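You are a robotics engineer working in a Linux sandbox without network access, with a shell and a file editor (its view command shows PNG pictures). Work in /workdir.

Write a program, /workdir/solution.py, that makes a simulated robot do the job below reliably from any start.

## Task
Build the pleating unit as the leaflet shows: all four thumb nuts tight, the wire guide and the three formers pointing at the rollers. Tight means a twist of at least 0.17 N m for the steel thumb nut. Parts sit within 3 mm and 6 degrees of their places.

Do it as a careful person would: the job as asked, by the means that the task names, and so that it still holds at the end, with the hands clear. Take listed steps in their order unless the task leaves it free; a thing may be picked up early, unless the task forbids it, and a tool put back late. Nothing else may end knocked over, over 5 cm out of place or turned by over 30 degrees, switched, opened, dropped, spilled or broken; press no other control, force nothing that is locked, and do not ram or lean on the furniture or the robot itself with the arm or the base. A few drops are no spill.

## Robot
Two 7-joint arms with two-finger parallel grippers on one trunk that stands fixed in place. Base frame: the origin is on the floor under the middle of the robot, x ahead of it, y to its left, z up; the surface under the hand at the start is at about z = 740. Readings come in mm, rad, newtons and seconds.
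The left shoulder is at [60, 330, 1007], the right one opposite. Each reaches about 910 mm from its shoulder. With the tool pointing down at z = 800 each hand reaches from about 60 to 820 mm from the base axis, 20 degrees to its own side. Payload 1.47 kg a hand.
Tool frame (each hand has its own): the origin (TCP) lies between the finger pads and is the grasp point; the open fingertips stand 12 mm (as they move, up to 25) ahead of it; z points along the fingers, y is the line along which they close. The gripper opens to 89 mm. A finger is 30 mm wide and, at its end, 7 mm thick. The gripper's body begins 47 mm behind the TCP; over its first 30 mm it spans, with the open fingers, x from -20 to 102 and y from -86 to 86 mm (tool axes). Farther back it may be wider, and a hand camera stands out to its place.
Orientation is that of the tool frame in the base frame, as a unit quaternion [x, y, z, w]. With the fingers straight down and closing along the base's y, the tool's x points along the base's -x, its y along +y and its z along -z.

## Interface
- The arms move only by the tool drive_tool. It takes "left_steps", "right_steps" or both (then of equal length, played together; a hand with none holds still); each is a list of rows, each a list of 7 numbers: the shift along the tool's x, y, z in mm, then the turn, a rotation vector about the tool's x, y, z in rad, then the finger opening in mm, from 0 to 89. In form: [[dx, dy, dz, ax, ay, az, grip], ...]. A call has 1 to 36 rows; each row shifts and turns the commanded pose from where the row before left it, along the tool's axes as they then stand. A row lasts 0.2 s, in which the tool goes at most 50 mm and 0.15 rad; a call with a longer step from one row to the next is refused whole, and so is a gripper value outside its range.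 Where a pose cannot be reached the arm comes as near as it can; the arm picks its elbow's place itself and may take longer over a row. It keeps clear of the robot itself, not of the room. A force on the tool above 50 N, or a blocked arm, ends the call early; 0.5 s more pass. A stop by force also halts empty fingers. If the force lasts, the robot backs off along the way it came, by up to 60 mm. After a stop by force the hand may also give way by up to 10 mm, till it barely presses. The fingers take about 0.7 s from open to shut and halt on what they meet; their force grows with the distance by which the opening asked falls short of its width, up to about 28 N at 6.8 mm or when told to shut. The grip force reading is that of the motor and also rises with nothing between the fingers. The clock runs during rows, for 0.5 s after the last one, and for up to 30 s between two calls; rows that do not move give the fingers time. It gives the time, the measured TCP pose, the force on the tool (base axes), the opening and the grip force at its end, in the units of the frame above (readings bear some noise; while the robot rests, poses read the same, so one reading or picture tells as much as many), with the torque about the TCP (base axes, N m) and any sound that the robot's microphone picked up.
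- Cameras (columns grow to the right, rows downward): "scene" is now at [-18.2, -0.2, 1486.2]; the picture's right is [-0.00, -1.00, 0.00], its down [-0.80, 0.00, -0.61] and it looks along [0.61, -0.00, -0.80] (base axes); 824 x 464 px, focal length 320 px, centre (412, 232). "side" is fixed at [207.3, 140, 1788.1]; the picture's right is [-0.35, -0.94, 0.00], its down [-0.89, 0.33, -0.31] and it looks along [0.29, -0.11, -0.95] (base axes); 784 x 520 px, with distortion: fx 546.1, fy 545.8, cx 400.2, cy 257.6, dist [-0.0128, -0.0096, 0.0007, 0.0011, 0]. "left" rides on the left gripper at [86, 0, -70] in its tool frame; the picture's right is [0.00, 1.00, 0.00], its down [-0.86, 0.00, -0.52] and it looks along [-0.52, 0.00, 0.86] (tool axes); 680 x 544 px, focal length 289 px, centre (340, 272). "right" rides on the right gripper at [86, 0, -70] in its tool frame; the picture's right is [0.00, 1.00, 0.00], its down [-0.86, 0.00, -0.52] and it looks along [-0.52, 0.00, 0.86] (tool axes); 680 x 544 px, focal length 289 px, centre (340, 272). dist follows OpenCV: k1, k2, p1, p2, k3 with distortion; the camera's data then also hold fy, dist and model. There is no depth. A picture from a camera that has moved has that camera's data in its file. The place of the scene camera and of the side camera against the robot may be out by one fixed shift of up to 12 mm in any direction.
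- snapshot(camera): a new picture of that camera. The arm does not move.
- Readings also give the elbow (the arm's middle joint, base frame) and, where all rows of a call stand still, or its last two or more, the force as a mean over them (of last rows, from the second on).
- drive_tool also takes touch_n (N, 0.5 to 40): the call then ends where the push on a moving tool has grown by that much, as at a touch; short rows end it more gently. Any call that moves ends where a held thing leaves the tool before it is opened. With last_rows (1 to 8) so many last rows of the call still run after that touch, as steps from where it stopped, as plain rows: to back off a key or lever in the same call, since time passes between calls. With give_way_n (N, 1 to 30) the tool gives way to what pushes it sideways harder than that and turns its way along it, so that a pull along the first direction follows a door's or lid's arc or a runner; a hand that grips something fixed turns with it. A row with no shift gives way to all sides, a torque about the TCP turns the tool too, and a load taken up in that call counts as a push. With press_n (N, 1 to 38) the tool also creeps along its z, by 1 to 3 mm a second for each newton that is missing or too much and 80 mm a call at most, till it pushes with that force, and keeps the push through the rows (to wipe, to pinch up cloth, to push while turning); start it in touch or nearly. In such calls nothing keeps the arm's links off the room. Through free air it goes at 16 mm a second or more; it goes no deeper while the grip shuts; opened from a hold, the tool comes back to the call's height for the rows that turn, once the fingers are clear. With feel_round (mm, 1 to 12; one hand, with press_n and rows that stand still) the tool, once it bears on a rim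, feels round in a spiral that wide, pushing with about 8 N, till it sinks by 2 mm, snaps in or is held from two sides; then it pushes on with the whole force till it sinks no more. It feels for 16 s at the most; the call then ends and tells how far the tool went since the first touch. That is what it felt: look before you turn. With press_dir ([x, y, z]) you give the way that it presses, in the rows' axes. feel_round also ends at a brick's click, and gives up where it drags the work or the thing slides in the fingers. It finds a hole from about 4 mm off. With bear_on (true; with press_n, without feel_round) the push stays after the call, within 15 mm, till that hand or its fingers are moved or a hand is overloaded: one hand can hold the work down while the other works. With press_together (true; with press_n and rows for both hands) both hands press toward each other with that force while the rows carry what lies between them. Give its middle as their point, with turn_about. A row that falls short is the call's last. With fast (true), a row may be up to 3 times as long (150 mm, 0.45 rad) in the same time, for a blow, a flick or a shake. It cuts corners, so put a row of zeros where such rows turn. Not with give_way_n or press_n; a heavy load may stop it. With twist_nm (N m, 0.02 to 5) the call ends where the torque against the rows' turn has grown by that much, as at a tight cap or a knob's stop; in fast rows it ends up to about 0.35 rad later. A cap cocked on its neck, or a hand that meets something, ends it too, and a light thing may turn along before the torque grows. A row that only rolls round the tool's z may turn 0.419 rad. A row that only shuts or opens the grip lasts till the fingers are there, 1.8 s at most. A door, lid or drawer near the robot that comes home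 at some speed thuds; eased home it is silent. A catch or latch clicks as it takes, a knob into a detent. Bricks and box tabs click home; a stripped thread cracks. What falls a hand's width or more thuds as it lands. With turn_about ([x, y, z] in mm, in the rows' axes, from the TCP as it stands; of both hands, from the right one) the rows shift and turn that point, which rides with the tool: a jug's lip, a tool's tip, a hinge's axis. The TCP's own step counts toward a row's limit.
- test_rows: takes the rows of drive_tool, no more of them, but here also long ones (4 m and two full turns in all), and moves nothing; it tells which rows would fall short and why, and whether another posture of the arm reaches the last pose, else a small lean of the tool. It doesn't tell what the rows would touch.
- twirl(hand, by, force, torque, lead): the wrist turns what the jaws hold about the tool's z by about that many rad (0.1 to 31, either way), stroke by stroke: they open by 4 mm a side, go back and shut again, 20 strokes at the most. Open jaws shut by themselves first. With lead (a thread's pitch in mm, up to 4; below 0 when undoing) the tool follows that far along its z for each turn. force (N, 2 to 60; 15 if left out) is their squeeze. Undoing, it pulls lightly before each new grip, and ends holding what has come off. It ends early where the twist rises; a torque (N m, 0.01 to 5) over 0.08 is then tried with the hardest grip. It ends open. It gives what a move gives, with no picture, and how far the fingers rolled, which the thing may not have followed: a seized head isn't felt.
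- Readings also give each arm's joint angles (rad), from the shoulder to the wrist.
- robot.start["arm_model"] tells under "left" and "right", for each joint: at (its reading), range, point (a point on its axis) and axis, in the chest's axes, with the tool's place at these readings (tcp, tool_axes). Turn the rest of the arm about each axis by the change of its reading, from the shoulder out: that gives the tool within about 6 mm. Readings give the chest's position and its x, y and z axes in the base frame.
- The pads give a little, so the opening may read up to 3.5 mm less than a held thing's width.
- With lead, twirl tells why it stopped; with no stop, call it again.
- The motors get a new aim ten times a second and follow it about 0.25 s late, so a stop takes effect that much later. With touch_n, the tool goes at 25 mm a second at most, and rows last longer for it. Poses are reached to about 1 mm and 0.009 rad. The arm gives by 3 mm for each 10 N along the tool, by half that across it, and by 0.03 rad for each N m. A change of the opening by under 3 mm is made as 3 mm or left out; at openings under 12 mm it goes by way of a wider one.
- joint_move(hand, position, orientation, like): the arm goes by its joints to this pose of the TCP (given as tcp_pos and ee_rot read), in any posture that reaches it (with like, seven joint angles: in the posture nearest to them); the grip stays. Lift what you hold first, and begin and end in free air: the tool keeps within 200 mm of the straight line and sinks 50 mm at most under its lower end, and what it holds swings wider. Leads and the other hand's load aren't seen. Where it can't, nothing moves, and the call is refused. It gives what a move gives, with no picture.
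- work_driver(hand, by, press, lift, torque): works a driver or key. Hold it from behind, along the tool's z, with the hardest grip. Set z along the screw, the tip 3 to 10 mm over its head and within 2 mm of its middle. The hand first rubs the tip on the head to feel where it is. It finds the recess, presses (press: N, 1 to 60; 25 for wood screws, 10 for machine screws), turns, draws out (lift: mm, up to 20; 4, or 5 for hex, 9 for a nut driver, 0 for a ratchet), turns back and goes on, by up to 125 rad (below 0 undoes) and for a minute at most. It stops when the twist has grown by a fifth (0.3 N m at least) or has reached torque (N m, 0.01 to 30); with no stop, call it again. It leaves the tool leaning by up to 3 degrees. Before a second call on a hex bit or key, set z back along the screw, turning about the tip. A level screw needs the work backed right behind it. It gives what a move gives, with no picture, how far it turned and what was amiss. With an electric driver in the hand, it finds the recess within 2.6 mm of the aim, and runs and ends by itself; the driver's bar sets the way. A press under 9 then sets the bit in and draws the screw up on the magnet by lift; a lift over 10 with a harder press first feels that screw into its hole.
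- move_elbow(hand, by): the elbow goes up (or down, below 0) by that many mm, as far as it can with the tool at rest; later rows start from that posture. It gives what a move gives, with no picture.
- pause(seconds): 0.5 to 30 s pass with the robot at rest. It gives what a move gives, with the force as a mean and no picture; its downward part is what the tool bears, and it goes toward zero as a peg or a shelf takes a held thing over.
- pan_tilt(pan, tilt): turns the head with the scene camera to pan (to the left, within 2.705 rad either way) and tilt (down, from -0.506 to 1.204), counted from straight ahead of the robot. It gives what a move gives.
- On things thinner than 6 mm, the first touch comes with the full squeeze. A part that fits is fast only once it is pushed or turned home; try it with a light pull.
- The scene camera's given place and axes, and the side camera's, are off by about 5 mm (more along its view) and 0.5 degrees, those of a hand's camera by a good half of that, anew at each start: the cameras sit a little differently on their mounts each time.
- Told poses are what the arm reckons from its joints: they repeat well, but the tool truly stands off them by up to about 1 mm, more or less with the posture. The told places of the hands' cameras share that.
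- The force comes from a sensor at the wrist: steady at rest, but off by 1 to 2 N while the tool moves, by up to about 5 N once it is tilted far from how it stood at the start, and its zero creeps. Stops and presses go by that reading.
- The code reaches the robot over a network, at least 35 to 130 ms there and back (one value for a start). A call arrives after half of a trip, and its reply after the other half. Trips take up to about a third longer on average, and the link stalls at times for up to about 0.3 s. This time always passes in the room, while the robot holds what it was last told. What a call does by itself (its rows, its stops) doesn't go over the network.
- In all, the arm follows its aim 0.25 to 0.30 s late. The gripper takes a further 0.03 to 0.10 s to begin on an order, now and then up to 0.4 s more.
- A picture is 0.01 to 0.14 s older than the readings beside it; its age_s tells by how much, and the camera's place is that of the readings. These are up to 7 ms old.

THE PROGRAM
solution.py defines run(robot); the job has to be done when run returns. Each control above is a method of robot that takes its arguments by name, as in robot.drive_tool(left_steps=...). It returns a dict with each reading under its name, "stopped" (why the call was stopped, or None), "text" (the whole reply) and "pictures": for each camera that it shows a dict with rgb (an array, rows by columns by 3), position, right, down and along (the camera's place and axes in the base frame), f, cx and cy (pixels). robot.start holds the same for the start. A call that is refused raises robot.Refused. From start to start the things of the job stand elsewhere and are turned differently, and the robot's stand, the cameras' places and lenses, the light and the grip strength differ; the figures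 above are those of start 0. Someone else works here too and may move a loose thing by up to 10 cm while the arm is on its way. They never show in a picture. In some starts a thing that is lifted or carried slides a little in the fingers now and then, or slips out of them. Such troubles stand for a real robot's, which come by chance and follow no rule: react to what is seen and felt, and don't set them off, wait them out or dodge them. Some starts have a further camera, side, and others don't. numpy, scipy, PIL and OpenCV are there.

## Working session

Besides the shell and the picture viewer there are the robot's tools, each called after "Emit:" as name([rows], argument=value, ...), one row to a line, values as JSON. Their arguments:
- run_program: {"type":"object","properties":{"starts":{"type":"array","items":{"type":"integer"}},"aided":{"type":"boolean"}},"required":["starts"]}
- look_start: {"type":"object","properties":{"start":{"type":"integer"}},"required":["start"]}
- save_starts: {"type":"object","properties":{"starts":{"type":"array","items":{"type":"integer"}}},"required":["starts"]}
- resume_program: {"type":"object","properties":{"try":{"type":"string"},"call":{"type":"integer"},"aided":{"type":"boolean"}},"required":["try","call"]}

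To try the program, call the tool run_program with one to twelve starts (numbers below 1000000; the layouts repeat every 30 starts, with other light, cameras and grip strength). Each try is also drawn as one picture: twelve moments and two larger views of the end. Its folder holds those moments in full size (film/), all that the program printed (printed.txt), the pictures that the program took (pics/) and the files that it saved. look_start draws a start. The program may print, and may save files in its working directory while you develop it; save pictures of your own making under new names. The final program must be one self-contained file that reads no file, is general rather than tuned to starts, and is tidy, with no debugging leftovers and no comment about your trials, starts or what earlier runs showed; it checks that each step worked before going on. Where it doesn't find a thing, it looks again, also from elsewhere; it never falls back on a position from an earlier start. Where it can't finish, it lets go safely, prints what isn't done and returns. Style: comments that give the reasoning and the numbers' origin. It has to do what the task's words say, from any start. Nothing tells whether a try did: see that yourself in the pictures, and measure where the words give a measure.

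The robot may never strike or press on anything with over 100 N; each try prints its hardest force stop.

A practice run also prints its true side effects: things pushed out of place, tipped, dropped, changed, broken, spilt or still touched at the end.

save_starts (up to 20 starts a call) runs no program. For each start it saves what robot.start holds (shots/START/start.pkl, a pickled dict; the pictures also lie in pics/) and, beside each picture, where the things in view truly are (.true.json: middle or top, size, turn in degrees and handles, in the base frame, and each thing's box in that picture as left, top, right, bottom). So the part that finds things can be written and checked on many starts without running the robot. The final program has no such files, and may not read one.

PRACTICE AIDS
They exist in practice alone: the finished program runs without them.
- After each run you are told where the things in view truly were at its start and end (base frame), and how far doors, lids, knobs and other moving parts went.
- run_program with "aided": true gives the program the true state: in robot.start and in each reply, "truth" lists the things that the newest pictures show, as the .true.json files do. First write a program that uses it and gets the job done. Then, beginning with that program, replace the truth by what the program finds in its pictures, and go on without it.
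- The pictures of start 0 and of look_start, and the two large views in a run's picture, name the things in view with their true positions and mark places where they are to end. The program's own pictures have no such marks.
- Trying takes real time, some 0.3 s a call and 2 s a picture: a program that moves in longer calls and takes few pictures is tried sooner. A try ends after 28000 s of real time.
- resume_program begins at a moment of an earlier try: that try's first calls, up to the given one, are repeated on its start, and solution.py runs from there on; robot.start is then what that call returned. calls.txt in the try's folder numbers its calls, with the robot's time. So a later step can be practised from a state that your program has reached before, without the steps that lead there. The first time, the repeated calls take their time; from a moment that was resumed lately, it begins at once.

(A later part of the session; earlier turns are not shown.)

```bash
cd /workdir && cat src/e_hand.py src/f_plan.py
```

```text
# ---------------------------------------------------------------- moving a hand

TRAVEL = TABLE + 160         # TCP height at which fingers and a held part clear the studs by 20 mm
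WIDE = 89.0


class Trouble(Exception):
    """A step did not work; the job puts things in order and tries again."""


class Slipped(Trouble):
    """The held part has left the fingers."""


def between(A, B, share):
    """The pose that share of the way from A to B."""
    T = A @ pose(turn=share * rotvec(inv(A) @ B))
    T[:3, 3] = A[:3, 3] + share * (B[:3, 3] - A[:3, 3])
    return T


def lean_and_yaw(T):
    """A tool pose as a lean (rotation vector, level) from fingers-down, and the yaw before that lean."""
    axis = np.cross(-Z, T[:3, 2])
    lean = unit(axis) * np.arctan2(np.linalg.norm(axis), -T[2, 2])
    return lean, heading(-(pose(turn=-lean) @ T)[:3, 0])


def hand_boxes(T, opening):
    return [(T @ B, half) for B, half in finger_boxes(opening) + BODY_BOXES]


class Hand:
    def __init__(self, robot, side, state):
        self.robot, self.side, self.sign = robot, side, SIDES[side]
        self.state = state       # the latest readings, shared by both hands
        self.shoulder = np.add(state["chest position"], robot.start["arm_model"][side]["point"][0])
        self.aim = self.tool     # the commanded pose, which rows start from
        self.grip = WIDE
        self.mount = self.tint = self.plate = None
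        self.held = self.hold = None     # the part in the fingers, and its pose in the tool frame
        self.parked = False

    def read(self, name):
        return self.state[f"{self.side}_{name}"]

    @property
    def tool(self):
        return pose(self.read("tcp_pos"), Rotation.from_quat(self.read("ee_rot")).as_rotvec())

    # ---- what the arm can do

    def bearing(self, T):
        """Direction from the shoulder to the wrist."""
        return heading(apply(T, (0, 0, -247)) - self.shoulder)

    def last_joint(self, T):
        """Joint 7 with the elbow up: it is at its end (3.05) when the camera faces the elbow."""
        return wrap(self.sign * (lean_and_yaw(T)[1] - self.bearing(T)) - np.pi)

    def spare_reach(self, T):
        """From the arm model: the wrist lies 247 mm behind the TCP and 76 mm aside, 649 mm out at most."""
        x, y, z = apply(inv(T), self.shoulder)
        return 649 - np.hypot(np.hypot(x, y) - 76, z + 247)

    def reaches(self, T):
        outward = unit((T[:3, 3] - self.shoulder)[:2])
        return (self.spare_reach(T) > 5 and abs(self.last_joint(T)) < 2.55 and T[:2, 2] @ outward > -0.45
                and np.linalg.norm((apply(T, (0, 0, -247)) - self.shoulder)[:2]) > 240)

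    def sweep(self, start, goal, joint, step):
        """Poses along a straight way; the hand turns the way that keeps joint 7 (now `joint`) in range."""
        (lean0, yaw0), (lean1, yaw1) = lean_and_yaw(start), lean_and_yaw(goal)
        joint = joint + wrap(self.last_joint(start) - joint)
        turn = self.sign * (self.last_joint(goal) - joint) + wrap(self.bearing(goal) - self.bearing(start))
        turn += wrap(yaw1 - yaw0 - turn)
        if abs(wrap(turn)) < 0.1:
            turn = wrap(turn)
        # A row may go 50 mm and turn 0.15 rad; easing in and out peaks at 1.5 times the mean pace.
        count = max(distance(start, goal) / step, (abs(turn) + np.linalg.norm(lean1 - lean0)) / 0.14)
        count = int(1.5 * count) + 1
        t = np.arange(1, count + 1) / count
        return [shifted(pose(turn=lean0 + s * (lean1 - lean0)) @ downward((0, 0, 0), yaw0 + s * turn),
                        start[:3, 3] + s * (goal[:3, 3] - start[:3, 3])) for s in t * t * (3 - 2 * t)]

    def route(self, goals, step=48):
        poses, joint = [self.aim], self.read("joint angles")[6]
        for goal in goals:
            poses += self.sweep(poses[-1], goal, joint, step)
            joint = self.last_joint(goal)
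        return poses[1:]

    # ---- commands

    def call(self, control, **arguments):
        reply = getattr(self.robot, control)(**arguments)
        self.state.update({k: v for k, v in reply.items() if k != "pictures"})
        self.parked = False
        return reply["stopped"]

    def follow(self, poses, rest=0, **options):
        """Drives through the poses, a row each. Gives why it was stopped, or None."""
        poses = list(poses) + [poses[-1]] * rest
        for first in range(0, len(poses), 36):
            batch = poses[first:first + 36]
            steps = [inv(A) @ B for A, B in zip([self.aim] + batch, batch)]
            rows = [[*np.round(S[:3, 3], 4).tolist(), *np.round(rotvec(S), 6).tolist(), self.grip] for S in steps]
            stopped = self.call("drive_tool", **{f"{self.side}_steps": rows}, **options)
            miss = distance(batch[-1], self.tool)
            self.aim = self.tool if stopped or miss > 5 else batch[-1]
            if not stopped and miss > 15 and "press_n" not in options:
                stopped = "it fell short"
            if self.held and ("left the tool" in (stopped or "") or self.read("opening") < 8):
                name, self.held = self.held.kind.name, None
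                raise Slipped(f"the {name} slipped out of the fingers")
            if stopped:
                return stopped
        # The commanded pose isn't told; where the tool stands keeps the reckoning from drifting.
        self.aim = between(self.aim, self.tool, 0.3)
        return None

    def go(self, *goals, rest=1):
        """A move through free air."""
        stopped = self.follow(self.route(goals), rest)
        if stopped:
            raise Trouble(f"the {self.side} hand was stopped on its way: {stopped}")

    def line(self, goal, step):
        count = int(np.ceil(max(distance(self.aim, goal) / step, angle(self.aim, goal) / 0.1, 1)))
        return [between(self.aim, goal, (i + 1) / count) for i in range(count)]

    def creep(self, by, force, step=5.0):
        """Shifts the hand slowly till it is there or touches. Gives how much of the way is left."""
        goal = shifted(self.aim, by)
        end = self.tool[:3, 3] + by
        stopped = self.follow(self.line(goal, step), touch_n=force)
        return max(0.01, (end - self.tool[:3, 3]) @ unit(by)) if stopped else 0.0

    def press(self, force, **options):
        """Pushes straight down with that force for two seconds."""
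        down = (-self.tool[2, :3]).tolist()
        self.follow([self.aim] * 10, press_n=force, press_dir=down, **options)
        self.aim = self.tool

    def settle(self, goal, point):
        """Brings a point of the tool frame to its goal as exactly as the arm allows.

        The arm leaves out moves under about 1 mm, so each correction is made as a small detour.
        """
        for attempt in range(6):
            miss = apply(goal, point) - apply(self.tool, point)
            turn = angle(goal, self.tool)
            if np.linalg.norm(miss[:2]) < 0.25 + 0.06 * attempt and abs(miss[2]) < 1.2 and turn < 0.012:
                break
            end = self.aim @ inv(self.tool) @ goal if turn >= 0.012 else shifted(self.aim, miss)
            detour = shifted(end, (2.5, 2.5, 2.5))
            if self.follow(self.line(detour, 10) + [detour, end], rest=2):
                raise Trouble("the hand was stopped while lining up")

        self.grip = float(np.clip(opening, 0, WIDE))
        self.call("drive_tool", **{f"{self.side}_steps": [[0, 0, 0, 0, 0, 0, self.grip]]})

    def straighten_up(self, goal):
        """Goes to a pose high in the air with the elbow up and joint 7 away from its ends."""
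        like = [-self.sign * self.bearing(goal), -0.3, 0, 2.2, 0, 1.3, self.last_joint(goal)]
        try:
            self.call("joint_move", hand=self.side, position=goal[:3, 3].tolist(), like=[float(q) for q in like],
                      orientation=Rotation.from_matrix(goal[:3, :3]).as_quat().tolist())
        except self.robot.Refused:
            self.follow(self.route([goal]))
        self.aim = self.tool

    def snap(self):
        picture = self.robot.snapshot(camera=self.side)["pictures"][self.side]
        return View(picture, self.tool[:3, 3], max(self.read("opening"), 0), self.mount, self.tint)


# ---------------------------------------------------------------- choosing grips

@dataclass(eq=False)
class Seat:
    """A part's place in the unit, in the plate's frame."""
    kind: Kind
    T: np.ndarray
    entry: float             # how far over its seat the part's underside meets the stud or peg
    name: str


def build_order():
    """The leaflet's steps. Within a step the order is free."""
    ends = {"left": STUD_Y, "right": -STUD_Y}
    crosswise = np.pi / 2 * Z
    base = PLATE_TOP + 0.5       # the face lies that much over the bevelled edge that pictures show

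    def saddles(kind, foot, height):
        return [Seat(kind, pose((NIP_X, y, base + foot + height / 2), crosswise),
                     STUD_TOP - base - foot, f"{side} {kind.name}") for side, y in ends.items()]

    def roller(kind, axis):
        # The journals (10 mm thick) have to pass between the studs from their tops on.
        return [Seat(kind, pose((NIP_X, 0, base + axis), crosswise), STUD_TOP - base - axis + 5, kind.name)]

    nuts = [Seat(NUT, pose((x, y, base + 77)), STUD_TOP - base - 70, f"{row} {side} thumb nut")
            for row, x in zip(("near", "far"), STUD_X) for side, y in ends.items()]
    formers = [[Seat(kind, pose((PEG_X, y, base), -crosswise), PEG_TOP - base, kind.name)]
               for kind, y in ((PURPLE_FORMER, -66), (GREEN_FORMER, -22), (YELLOW_FORMER, 22), (WIRE_GUIDE, 66))]
    return [saddles(GOLD_SADDLE, 0, 22), roller(BARE_ROLLER, 22), saddles(BLACK_SADDLE, 22, 32),
            roller(RED_ROLLER, 54), saddles(BLUE_SADDLE, 54, 16), nuts, *formers]


@dataclass
class Grip:
    G: np.ndarray            # the tool's pose in the part's frame
    width: float
    cost: float
    square: bool             # the pads lie flat on the part, so its pose in the hand is known


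def grips_for(kind):
    """All ways to pinch a kind's main solid: closing axis, lean about it, depth and sideways offset."""
    centre, half = kind.shape.solids[0].box
    half = abs(centre[:3, :3]) @ half
    closing = {"saddle": ((0, 0), (1, 1.5), (2, 1.5)), "former": ((0, 0), (1, 1.5), (2, 1.5)),
               "roller": ((1, 0),), "nut": ((0, 0),)}[kind.family]
    grips = []
    for axis, cost in closing:
        width = 2 * half[axis] + (kind.family == "former" and axis == 2) * 3
        # Points of the pinched face; on a round part, of the line that the pads touch.
        extent = half * (np.arange(3) != axis) * {"nut": (0, 0, 1), "roller": (1, 0, 0)}.get(kind.family, 1)
        face = np.stack(np.meshgrid(*(np.linspace(-e, e, int(e) + 1) for e in extent)), -1).reshape(-1, 3)
        home = -Z if axis != 2 else -X
        for y in (np.eye(3)[axis], -np.eye(3)[axis]):
            for lean in np.radians(np.arange(-180, 180, 7.5)):
                z = pose(turn=lean * y)[:3, :3] @ home
                x = np.cross(y, z)
                for aside in (0,) if kind.family == "roller" else (0, -7, 7):
                    under = face[abs(face @ x - aside) < 13]
                    if not len(under):
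                        continue
                    first = (under @ z).min()
                    # Depth of the pads past the first point they cover. 13 mm holds well.
                    for depth in (9, 11) if kind.family == "roller" else (18, 13, 11, 9, 7):
                        at = centre[:3, 3] + aside * x + (first + depth - tip_reach(width)) * z
                        price = cost + 0.4 * bool(aside) + 0.15 * max(0, 13 - depth) + 0.01 * abs(18 - depth)
                        grips.append(Grip(pose_of_axes(at, x, y, z), width, price, True))
                        if kind.family == "former" and not aside and depth == 13:
                            # Far away, a lean across the pads may be the only one that gains reach.
                            for roll in (-0.26, -0.13, 0.13, 0.26):
                                about = pose((0, 0, tip_reach(width) - 6))
                                G = grips[-1].G if grips[-1].square else pose_of_axes(at, x, y, z)
                                grips.append(Grip(G @ about @ pose(turn=roll * X) @ inv(about), width,
                                                  price + 3 + 8 * abs(roll), False))
    return grips


def same_poses(kind, T):
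    """The poses that a round part at T may as well be taken to have."""
    if kind is NUT:
        return [T @ flip @ pose(turn=a * Z) for flip in kind.twins for a in np.arange(0, np.pi, np.pi / 12)]
    if kind.family == "roller":
        return [T @ pose(turn=a * X) for a in np.radians(np.arange(-52.5, 53, 7.5))]
    return [T]


def nearest_twin(kind, T, other):
    """The pose that looks the same as T and is turned least against the other."""
    T = min((T @ twin for twin in kind.twins), key=lambda T: angle(T, other))
    if kind.family in ("nut", "roller"):
        a, b = (P[:3, 2 if kind is NUT else 0] for P in (other, T))
        T = shifted(pose(turn=np.cross(a, b * np.sign(a @ b))) @ shifted(other, -other[:3, 3]), T[:3, 3])
    return T


@dataclass
class Plan:
    hand: Hand
    part: Part
    grip: Grip
    G: np.ndarray            # the tool's pose in the frame of the part as it lies
    opening: float           # of the fingers on their way in
    cost: float
    seat: Seat = None        # where it goes: a seat, or a spot on the table
    goal: np.ndarray = None  # the tool's pose there, for a seat in the plate's frame
    drop: float = 0.0        # how far over its seat the part has to be let go

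    @property
    def seated(self):
        """The part's pose in its seat, in the plate's frame."""
        return self.goal @ inv(self.G)


class Planner:
    def __init__(self, world, hands):
        self.world, self.hands = world, hands
        self.grips = {kind.name: grips_for(kind) for kind in KINDS}
        self.failed = []         # (hand, tool pose) of grips that didn't work

    def room(self, tool, openings, obstacles, floor):
        """Least gap round the hand, down at the part and on its straight way there."""
        boxes = [b for opening in openings for b in hand_boxes(tool, opening)]
        lowest = min(B[2, 3] - abs(B[2, :3]) @ half for B, half in boxes)
        if lowest < floor + 2.3:
            return -1.0
        gap = clearance(boxes, obstacles)
        if gap > 0:
            way = [b for back in (20, 45, 75, 110) for b in hand_boxes(tool @ pose((0, 0, -back)), max(openings))]
            gap = min(gap, clearance(way, obstacles))
        return gap

    def pick_room(self, part, tool, width, opening):
        obstacles = self.world.obstacles(but=part)
        gap = self.room(tool, (width, opening), obstacles, self.world.floor(part.T[:3, 3]))
        own = clearance(hand_boxes(tool, width + 5), part.boxes()[1:] if part.kind.family == "former" else [])
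        return gap if own > 0 else -1.0

    def picks(self, part, hands=None):
        """Ways to take the part up, cheapest first; room round the hand isn't checked yet."""
        grips = self.grips[part.kind.name]
        G = np.array([g.G for g in grips])
        plans = []
        for T in same_poses(part.kind, part.T):
            tools = T @ G
            lean = np.arccos(np.clip(-tools[:, 2, 2], -1, 1))
            # The camera stands out on the tool's +x side and mustn't be leant toward the table.
            usable = (lean < 1.2) & (tools[:, 2, 0] > -0.5) & ((abs(tools[:, 2, 1]) < 0.3) | (part.kind.family == "roller"))
            for i in np.flatnonzero(usable):
                own_lean = np.arccos(np.clip(-grips[i].G[2, 2], -1, 1))
                if part.kind.family == "roller" and own_lean > 0.55:
                    continue
                for hand in hands or self.hands:
                    if hand.spare_reach(tools[i]) > 5:
                        cost = grips[i].cost + 3 * lean[i] + 3 * own_lean * (part.kind.family == "roller")
                        cost += 0.15 * abs(hand.last_joint(tools[i])) + 0.3 * (hand.spare_reach(tools[i]) < 20)
                        cost += 2 * sum(h is hand and distance(F, tools[i]) < 12 and angle(F, tools[i]) < 0.3
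                                        for h, F in self.failed)
                        plans.append(Plan(hand, part, grips[i], inv(part.T) @ tools[i], 0, cost))
        return sorted(plans, key=lambda p: p.cost)

    def can_pick(self, plan):
        """Checks reach and room, and sets the opening: as wide as there is room for."""
        tool = plan.part.T @ plan.G
        if not (plan.hand.reaches(tool) and plan.hand.reaches(backed_off(tool))):
            return False
        for spare, needed in ((18, 4.0), (11, 2.5), (7, 1.5)):
            plan.opening = min(WIDE, plan.grip.width + spare)
            if self.pick_room(plan.part, tool, plan.grip.width, plan.opening) > needed:
                return True
        return False

    def can_seat(self, plan, seat):
        """Checks that the hand can bring the part to the seat in this grip, and notes how."""
        kind, hand, grip = seat.kind, plan.hand, plan.grip
        if not grip.square:
            return False
        if kind is NUT:      # it is turned about the tool's z, so it must be held on that axis
            if np.linalg.norm(grip.G[:2, 3]) > 0.1 or grip.G[2, 2] > -0.999:
                return False
            goals = [seat.T @ pose(turn=a * Z) @ grip.G for a in (np.pi / 2, -np.pi / 2)]
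            goals = [g for g in goals if g[0, 0] > 0]
        else:
            goals = [seat.T @ twin @ grip.G for twin in kind.twins]
        plate, obstacles = self.world.plate, self.world.obstacles(but=plan.part)
        for goal in sorted(goals, key=lambda g: abs(hand.last_joint(plate @ g))):
            tool = plate @ goal
            if tool[2, 2] > -0.85 or not (hand.reaches(tool) and hand.reaches(shifted(tool, (seat.entry + 14) * Z))):
                continue
            # A saddle slides down its studs by itself, so it may be let go a little early.
            for drop in range(0, 13, 2) if kind.family == "saddle" else (0,):
                if self.room(shifted(tool, drop * Z), (grip.width + 7,), obstacles, TABLE + PLATE_TOP) > 1.2:
                    plan.seat, plan.goal, plan.drop = seat, goal, drop
                    return True
        return False

    def direct(self, parts, seats, hands=None):
        """The best way to take one of the parts straight to one of the seats, or None."""
        best, tried = None, {}
        for plan in sorted((p for part in parts for p in self.picks(part, hands)), key=lambda p: p.cost):
            if plan.cost > (best.cost if best else 3.6):
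                break
            key = (plan.hand.side, id(plan.grip))
            if key not in tried:
                near = sorted(seats, key=lambda s: -plan.hand.sign * s.T[1, 3])
                tried[key] = any(self.can_seat(plan, seat) for seat in near) and (plan.seat, plan.goal, plan.drop)
            if tried[key] and self.can_pick(plan):
                plan.seat, plan.goal, plan.drop = tried[key]
                plan.cost += 0.1 * plan.drop + 0.4 * (plan.opening < min(WIDE, plan.grip.width + 12))
                if best is None or plan.cost < best.cost:
                    best = plan
        return best

    def spots(self, part, towards):
        """Free places on the table in easy reach, the roomiest and nearest first."""
        x0, x1, y0, y1 = self.world.area(90)
        x, y = np.meshgrid(np.arange(max(x0, 340), 640, 25), np.arange(max(y0, -430), min(y1, 430), 25))
        grid = np.column_stack([x.ravel(), y.ravel(), np.full(x.size, TABLE + 8)])
        free = np.min([np.linalg.norm(np.maximum(abs(apply(inv(B), grid)) - half, 0), axis=1)
                       for B, half in self.world.obstacles(but=part)], 0)
        size = np.linalg.norm(part.kind.shape.corners(np.eye(4))[:, :2], axis=1).max()
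        cost = (np.linalg.norm(grid - towards, axis=1) + 0.3 * np.linalg.norm(grid - part.T[:3, 3], axis=1)
                - 6 * np.minimum(free - size, 35))
        order = [i for i in np.argsort(cost) if free[i] > min(size, 60) + 8]
        kept = []
        for i in order:
            if all(np.linalg.norm(grid[i] - k) > 45 for k in kept):
                kept.append(grid[i] * (1, 1, 0) + TABLE * Z)
        return kept

    def put_downs(self, plan, up, towards):
        """Poses of the part on the table, with its own direction `up` upward, that this grip allows."""
        part, hand, shape = plan.part, plan.hand, plan.part.kind.shape
        rest, obstacles = resting(shape, up), self.world.obstacles(but=part)
        yaws = np.arange(0, 2 * np.pi, np.pi / 6)
        for spot in self.spots(part, towards):
            poses = [pose(spot, yaw * Z) @ rest for yaw in yaws]
            for T in sorted(poses, key=lambda T: abs(hand.last_joint(T @ plan.G))):
                tool = T @ plan.G
                if not (hand.reaches(tool) and hand.reaches(backed_off(tool))):
                    continue
                gap = self.room(tool, (plan.grip.width, min(WIDE, plan.grip.width + 14)), obstacles, TABLE - 0.5)
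                if gap > 10 and clearance(shape.boxes(T), obstacles) > 12:
                    yield T

    def relay(self, parts, seats):
        """A way to set a part down where it can be taken to a seat from, or at least nearer to upright."""
        kind = parts[0].kind
        towards = min(((self.world.plate @ s.T)[:3, 3] for s in seats),
                      key=lambda at: np.linalg.norm(at - parts[0].T[:3, 3]))
        towards = np.array([towards[0] - 180, 0.6 * towards[1], TABLE])
        plans = sorted((p for part in parts for p in self.picks(part)), key=lambda p: p.cost)
        for turns in (0, 1, 2):
            for plan in plans:
                ups = [up for up, t in kind.all_ups if t == turns and (not t or t < kind.turns(plan.part.T))]
                if kind.family == "roller" and not turns:
                    ups = [unit(-plan.G[:3, 2] * (0, 1, 1))]
                ups = [up for up in np.unique(np.round(ups, 6), axis=0) if self.clears_table(plan, up)]
                if not ups or not self.can_pick(plan):
                    continue
                for up in ups:
                    for T in islice(self.put_downs(plan, up, towards), 40):
                        if turns or self.fits_from(plan.part, T, seats):
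                            plan.goal = T @ plan.G
                            return plan
        return None

    def clears_table(self, plan, up):
        tool = resting(plan.part.kind.shape, up) @ plan.G
        return tool[2, 2] < -0.35 and abs(tool[2, 1]) < 0.3 and self.room(tool, (plan.grip.width,), [], -0.5) > 0

    def fits_from(self, part, T, seats):
        lying = part.T
        part.T = T
        try:
            plan = self.direct([part], seats)
            return plan is not None and plan.cost < 2.2
        finally:
            part.T = lying


def backed_off(tool):
    """The pose on the tool's own axis from which the hand looks at a part and travels."""
    return tool @ pose((0, 0, -np.clip((TRAVEL - tool[2, 3]) / -tool[2, 2], 0, 150)))
```

```bash
cd /workdir && cat src/d_world.py
```

```text
# ---------------------------------------------------------------- the things on the table

LEAFLET = Shape().prism(rectangle(0, 12, -212, 212), 0, 305, STEEL)   # A3 on a board; origin at its foot
LEAFLET_LEAN = 0.52
# The rack's two slots are 68 mm apart and hold a roller's axis 24 mm over the table.
RACK = (Shape().prism(rectangle(-72, 72, -10, 10), 0, 8, STEEL)
        .prism(rectangle(52, 72, -58, 58), 0, 20, STEEL).prism(rectangle(-72, -52, -58, 58), 0, 20, STEEL))
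RACK_SLOT, RACK_AXIS = 34.0, 24.0


def find_plate(views):
    """The plate's rough pose: the one big slate-coloured patch in a map made from the views."""
    x, y = np.meshgrid(np.arange(330, 900, 3.0), np.arange(-400, 500, 3.0))
    grid = np.stack([x, y, np.full(x.shape, TABLE + PLATE_TOP)], -1)
    votes = np.zeros(x.shape)
    for view in views:
        pixels = view.project(grid)
        paint = view.look_up(view.paint, pixels)
        seen = view.inside(pixels) & view.look_up(view.open, pixels)
        votes += seen * ((paint == SLATE) - 1.0 * (paint == BARE))
    mask = cv2.morphologyEx((votes > 0).astype(np.uint8), cv2.MORPH_CLOSE, np.ones((5, 5)))
    count, labels, stats, _ = cv2.connectedComponentsWithStats(cv2.morphologyEx(mask, cv2.MORPH_OPEN, np.ones((9, 9))))
    for k in 1 + np.argsort(-stats[1:count, cv2.CC_STAT_AREA]):
        middle, sides, degrees = cv2.minAreaRect(grid[labels == k][:, :2].astype(np.float32))
        if np.allclose(sorted(sides), 2 * np.array(PLATE_HALF), atol=25):
            yaw = np.radians(degrees + 90 * (sides[0] > sides[1]))
            return pose((*middle, TABLE), wrap(2 * yaw) / 2 * Z)   # the pegs are on the robot's side
    return None


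def find_leaflet(views, plate):
    """The leaflet stands behind the plate: white just inside its edges, bare table just outside."""
    along, up = np.linspace(-205, 205, 30), np.linspace(8, 120, 12)
    probes = [np.vstack([np.column_stack([0 * along + min(d, 0), along, 0 * along + max(d, 0)])]
                        + [np.column_stack([0 * up, 0 * up + s * (210 - d), up]) for s in (-1, 1)])
              for d in (5, -6)]
    grid = np.stack(np.meshgrid(np.arange(150, 330, 3), np.arange(-120, 121, 5), [0]), -1).reshape(-1, 3)
    best = (-np.inf, None)
    for yaw in np.arange(-0.16, 0.161, 0.02):
        lean = pose(turn=yaw * Z) @ pose(turn=LEAFLET_LEAN * Y)
        score = 0
        for probe, wanted in zip(probes, (STEEL, BARE)):
            points = apply(plate, grid[:, None] + apply(lean, probe))
            for view in views:
                pixels = view.project(points)
                score = score + (view.inside(pixels) & view.look_up(view.open & (view.paint == wanted), pixels)).sum(1)
        if score.max() > best[0]:
            best = (score.max(), plate @ shifted(lean, grid[score.argmax()]))
    return best[1]


def calibrate(views, plate):
    """Finds how one hand's camera truly sits, from views of the plate at several turns of the hand.

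    The mount is off by about 3 mm and 0.3 degrees, each told pose by a few tenths of a mm.
    Gives the mount, the plate's pose as this arm reckons it, and the median miss in pixels.
    """
    spread = np.r_[[8, 8, 0.05], [4] * 3, [0.008] * 3, np.tile([0.3] * 3 + [0.001] * 3, len(views))]

    def unpack(x):
        x = x * spread
        T = pose(plate[:3, 3] + (x[0], x[1], 0), rotvec(plate) + x[2] * Z)
        return T, pose(x[3:6], x[6:9]), [pose(d[:3], d[3:]) for d in x[9:].reshape(-1, 6)]

    def misses(x):
        T, mount, slips = unpack(x)
        out = []
        for view, slip, (at, normal, found) in zip(views, slips, matches):
            view.place(mount @ slip)
            out.append(((found - view.project(apply(T, at))) * normal).sum(1))
        return np.concatenate(out)

    def cost(x):
        scale = max(0.3, span / 5)
        miss = misses(x) / scale
        return np.r_[np.sign(miss) * np.sqrt(np.log1p(miss ** 2)) * scale, 0.5 * x]

    x = np.zeros(len(spread))
    for span in (16, 10, 6, 3, 2, 1.5):
        T, mount, slips = unpack(x)
        matches = []
        for view, slip in zip(views, slips):
            view.place(mount @ slip)
            at, along = view.edge_points(PLATE, T)
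            if span > 3:     # at first only the outline, which nothing else resembles
                outline = np.max(abs(at[:, :2]) - PLATE_HALF, 1) > -1
                at, along = at[outline], along[outline]
            normal, found, slope = view.match_edges(T, at, along, span)
            matches.append((at[slope > 8], normal[slope > 8], found[slope > 8]))
        x = least_squares(cost, x, max_nfev=8).x
    T, mount, _ = unpack(x)
    return mount, T, np.median(abs(misses(x)))


@dataclass(eq=False)
class Part:
    kind: Kind
    T: np.ndarray
    propped: bool = False    # it lies on or against something else, so no resting pose fits
    quality: float = 0.0
    view: View = None        # the last view that bore it out
    stamp: int = 0

    def boxes(self):
        return self.kind.shape.boxes(self.T)


class World:
    """What is known of the table: plate, leaflet, rack, the loose parts and the fitted ones."""

    def __init__(self, plate, leaflet):
        self.plate, self.leaflet, self.rack = plate, leaflet, None
        self.loose, self.fitted = [], []
        self.clock = 0
        self.dropped = set()     # kinds of which a part may have fallen over

    def area(self, margin=0):
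        """The table's top, which is 1200 x 840 mm with the plate in its middle."""
        x, y = self.plate[:2, 3]
        return x - 400 + margin, x + 410 - margin, y - 588 + margin, y + 588 - margin

    def floor(self, at):
        on_plate = (abs(apply(inv(self.plate), at)[:2]) < PLATE_HALF).all()
        return TABLE + PLATE_TOP * on_plate

    def of_kind(self, kind):
        return [p for p in self.loose if p.kind is kind]

    def obstacles(self, but=None):
        boxes = PLATE.boxes(self.plate) + LEAFLET.boxes(self.leaflet)
        if self.rack is not None:
            boxes += RACK.boxes(self.rack)
        return boxes + [b for p in self.loose + self.fitted if p is not but for b in p.boxes()]

    def read(self, view):
        """Updates the loose parts from a view: follows the known ones, then explains what is left."""
        self.clock += 1
        classes = np.where(view.showing(self.area()), view.paint, UNSEEN).astype(np.uint8)
        classes[view.outline(LEAFLET, self.leaflet, 6)] = UNSEEN
        # What is known to be there is masked only where it shows its own colours: a part may lie in front.
        posts = Shape()
        posts.solids = PLATE.solids[1:]
        face = cv2.erode(view.outline(PLATE, self.plate).astype(np.uint8), np.ones((7, 7))) > 0
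        dull = np.isin(classes, (STEEL, BLACK, BARE, SLATE))
        classes[view.outline(posts, self.plate, 2) & dull] = UNSEEN
        classes[view.outline(PLATE, self.plate, 3) & ~face & (classes == STEEL)] = UNSEEN
        for part in self.fitted:
            classes[view.outline(part.kind.shape, part.T, 3) & (dull | (classes == part.kind.paint))] = UNSEEN
        for kind in KINDS:
            if kind is NUT and self.rack is not None:
                classes[view.outline(RACK, self.rack, 2) & (classes == STEEL)] = UNSEEN
            for part in self.of_kind(kind):
                self.follow(view, part, classes)
            wanted = kind.count - sum(p.kind is kind for p in self.fitted)
            if sum(p.stamp == self.clock for p in self.of_kind(kind)) < wanted:
                self.search(view, kind, classes, len(self.of_kind(kind)) < wanted and kind in self.dropped)
            # More of a kind than there are: the one longest unseen has been moved.
            for part in sorted(self.of_kind(kind), key=lambda p: (-p.stamp, -p.quality))[wanted:]:
                self.loose.remove(part)
            for part in self.of_kind(kind):
                classes[view.outline(kind.shape, part.T, 2)] = UNSEEN
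                if kind.family == "roller" and self.rack is None:
                    self.note_rack(part)

    def note_rack(self, roller):
        """A roller at rack height tells where the rack is: the bare one has the nearer slot."""
        if abs(roller.T[2, 3] - TABLE - RACK_AXIS) < 0.1:
            across = roller.T[:3, 1] * np.sign(roller.T[0, 1])
            towards = 1 if roller.kind is BARE_ROLLER else -1
            self.rack = at_height(shifted(roller.T, towards * RACK_SLOT * across), TABLE)

    def judge(self, view, kind, T, propped, classes, spans=(5, 3, 2, 1.5)):
        """Refines a pose. Gives the part with its quality (0 to 1), and its share in view."""
        if kind.family == "roller":      # it may lie on the rack, so height and slope are free too
            T, support = view.fit(kind.shape, T, (5, 5, 6, 0, 0.1 if propped else 0.02, 0.1), T, spans)
            # Blur thins it, so it seems 1 % too far off. Near a height it can rest at, take that.
            height = T[2, 3] + 0.01 * (view.eye[2] - T[2, 3])
            level = min((self.floor(T[:3, 3]) + 16, TABLE + RACK_AXIS), key=lambda z: abs(z - height))
            propped = abs(level - height) > 5 or abs(T[2, 0]) > 0.04
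            if not propped:
                T = pose(view.on_level(view.project(T[:3, 3]), level), heading(T[:3, 0]) * Z)
                T, support = view.fit(kind.shape, T, (5, 5, 0, 0, 0, 0.1), spans=(3, 2, 1.5))
        else:
            spread = (5, 5, 5, 0.15, 0.15, 0.15) if propped else (5, 5, 0, 0, 0, 0.15)
            T, support = view.fit(kind.shape, T, spread, spans=spans)
        right, _, share = view.agreement(kind.shape, T, classes)
        sound = min(right, support) > 0.4 and kind.shape.corners(T)[:, 2].min() > TABLE - 4
        return Part(kind, T, propped, sound * (right + support) / 2, view, self.clock), share

    def follow(self, view, part, classes):
        right, bare, share = view.agreement(part.kind.shape, part.T, classes)
        if share < 0.5:
            return
        new = self.judge(view, part.kind, part.T, part.propped, classes)[0] if right > 0.3 else None
        if new and new.quality > max(0.6, part.quality - 0.15):
            self.loose[self.loose.index(part)] = new
            classes[view.outline(part.kind.shape, new.T, 2)] = UNSEEN
        elif bare > 0.5:
            self.loose.remove(part)

    def search(self, view, kind, classes, dropped):
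        """Tries the kind's poses on each unexplained patch of its colour."""
        mask = (classes == kind.paint).astype(np.uint8)
        if kind.paint in (STEEL, BLACK):     # drop the thin rims that blur draws round other things
            mask = cv2.morphologyEx(cv2.morphologyEx(mask, cv2.MORPH_OPEN, np.ones((3, 3))),
                                    cv2.MORPH_CLOSE, np.ones((3, 3)))
        else:                                # a blade or tube may cut a block's patch in two
            mask = cv2.morphologyEx(mask, cv2.MORPH_CLOSE, np.ones((9, 9)))
        count, labels, stats, middles = cv2.connectedComponentsWithStats(mask)
        least, most = {"roller": (1500, 16000), "saddle": (500, 6000), "nut": (120, 2500),
                       "former": (60, 2500)}[kind.family]     # mm^2 that such a patch can have
        for k in 1 + np.argsort(-stats[1:count, cv2.CC_STAT_AREA]):
            at = view.on_level(middles[k], TABLE + 15)
            depth = (at - view.eye) @ view.camera[:3, 2]
            area = np.count_nonzero(classes[labels == k] == kind.paint)
            if depth < 520 and least < area * (depth / view.focal) ** 2 < most:
                new = self.explain(view, kind, classes, middles[k], area, dropped)
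                if new:
                    self.loose = [p for p in self.loose if p.stamp == self.clock
                                  or clearance(p.boxes(), new.boxes()) > -4] + [new]
                    classes[view.outline(kind.shape, new.T, 2)] = UNSEEN

    def guesses(self, view, kind, classes, pixel, area, rest, floor):
        """The three turns and places at which a resting pose best covers the patch."""
        reach, step = (45, 0.08) if kind.family == "roller" else (16, 0.2)
        lift = (rest @ kind.shape.solids[0].box[0])[:3, 3]
        at = view.on_level(pixel, floor + lift[2])
        halves = any(np.allclose(rest @ twin, HALF_TURNS[1] @ rest, atol=0.01) for twin in kind.twins)
        yaws = [0.0] if kind is NUT and rest[2, 2] > 0.9 else np.arange(0, np.pi * (2 - halves), step)
        slid = [view.slide(kind.shape, pose(at, yaw * Z) @ shifted(rest, -lift), classes, area, reach) for yaw in yaws]
        slid = [view.slide(kind.shape, T, classes, area, 6) for _, T in sorted(slid, key=lambda g: -g[0])[:3]]
        return [T for score, T in slid if score > 0.25]

    def explain(self, view, kind, classes, pixel, area, dropped):
        """The part that best explains a patch, or None. Only a dropped part can lie otherwise than upright."""
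        def judged(poses, propped, spans):
            parts = [self.judge(view, kind, T, propped, classes, spans) for T in poses]
            return [part for part, share in parts if share > 0.6 and part.quality > 0.62 + 0.1 * part.propped]

        floor = self.floor(view.on_level(pixel, TABLE + 20)) + 5 * (kind.family == "roller")
        rests = kind.rests if kind in self.dropped else kind.rests[:1]
        poses = [T for rest in rests for T in self.guesses(view, kind, classes, pixel, area, rest, floor)]
        found = judged(poses, False, (7, 4, 3, 2, 1.5))
        if dropped and not any(part.quality > 0.85 for part in found):
            poses += [T for rest in rests for T in self.guesses(view, kind, classes, pixel, area, rest, floor + 35)[:1]]
            poses = sorted(poses, key=lambda T: -view.agreement(kind.shape, T, classes)[0])[:8]
            leans = [0 * X] + [s * axis for s in (-0.3, 0.3) for axis in (X, Y, Z)]
            found += judged([T @ pose(turn=lean) for T in poses for lean in leans], True, (12, 8, 5, 3, 2, 1.5))
        if not found:
            return None
        # A free pose can always fit a little better than a resting one, hence its handicap.
        best = max(p.quality - 0.05 * p.propped for p in found)
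        close = [p for p in found if p.quality - 0.05 * p.propped > best - 0.05]
        return max(close, key=lambda p: view.evidence(kind.shape, p.T) * (1 - 0.15 * p.propped))
```

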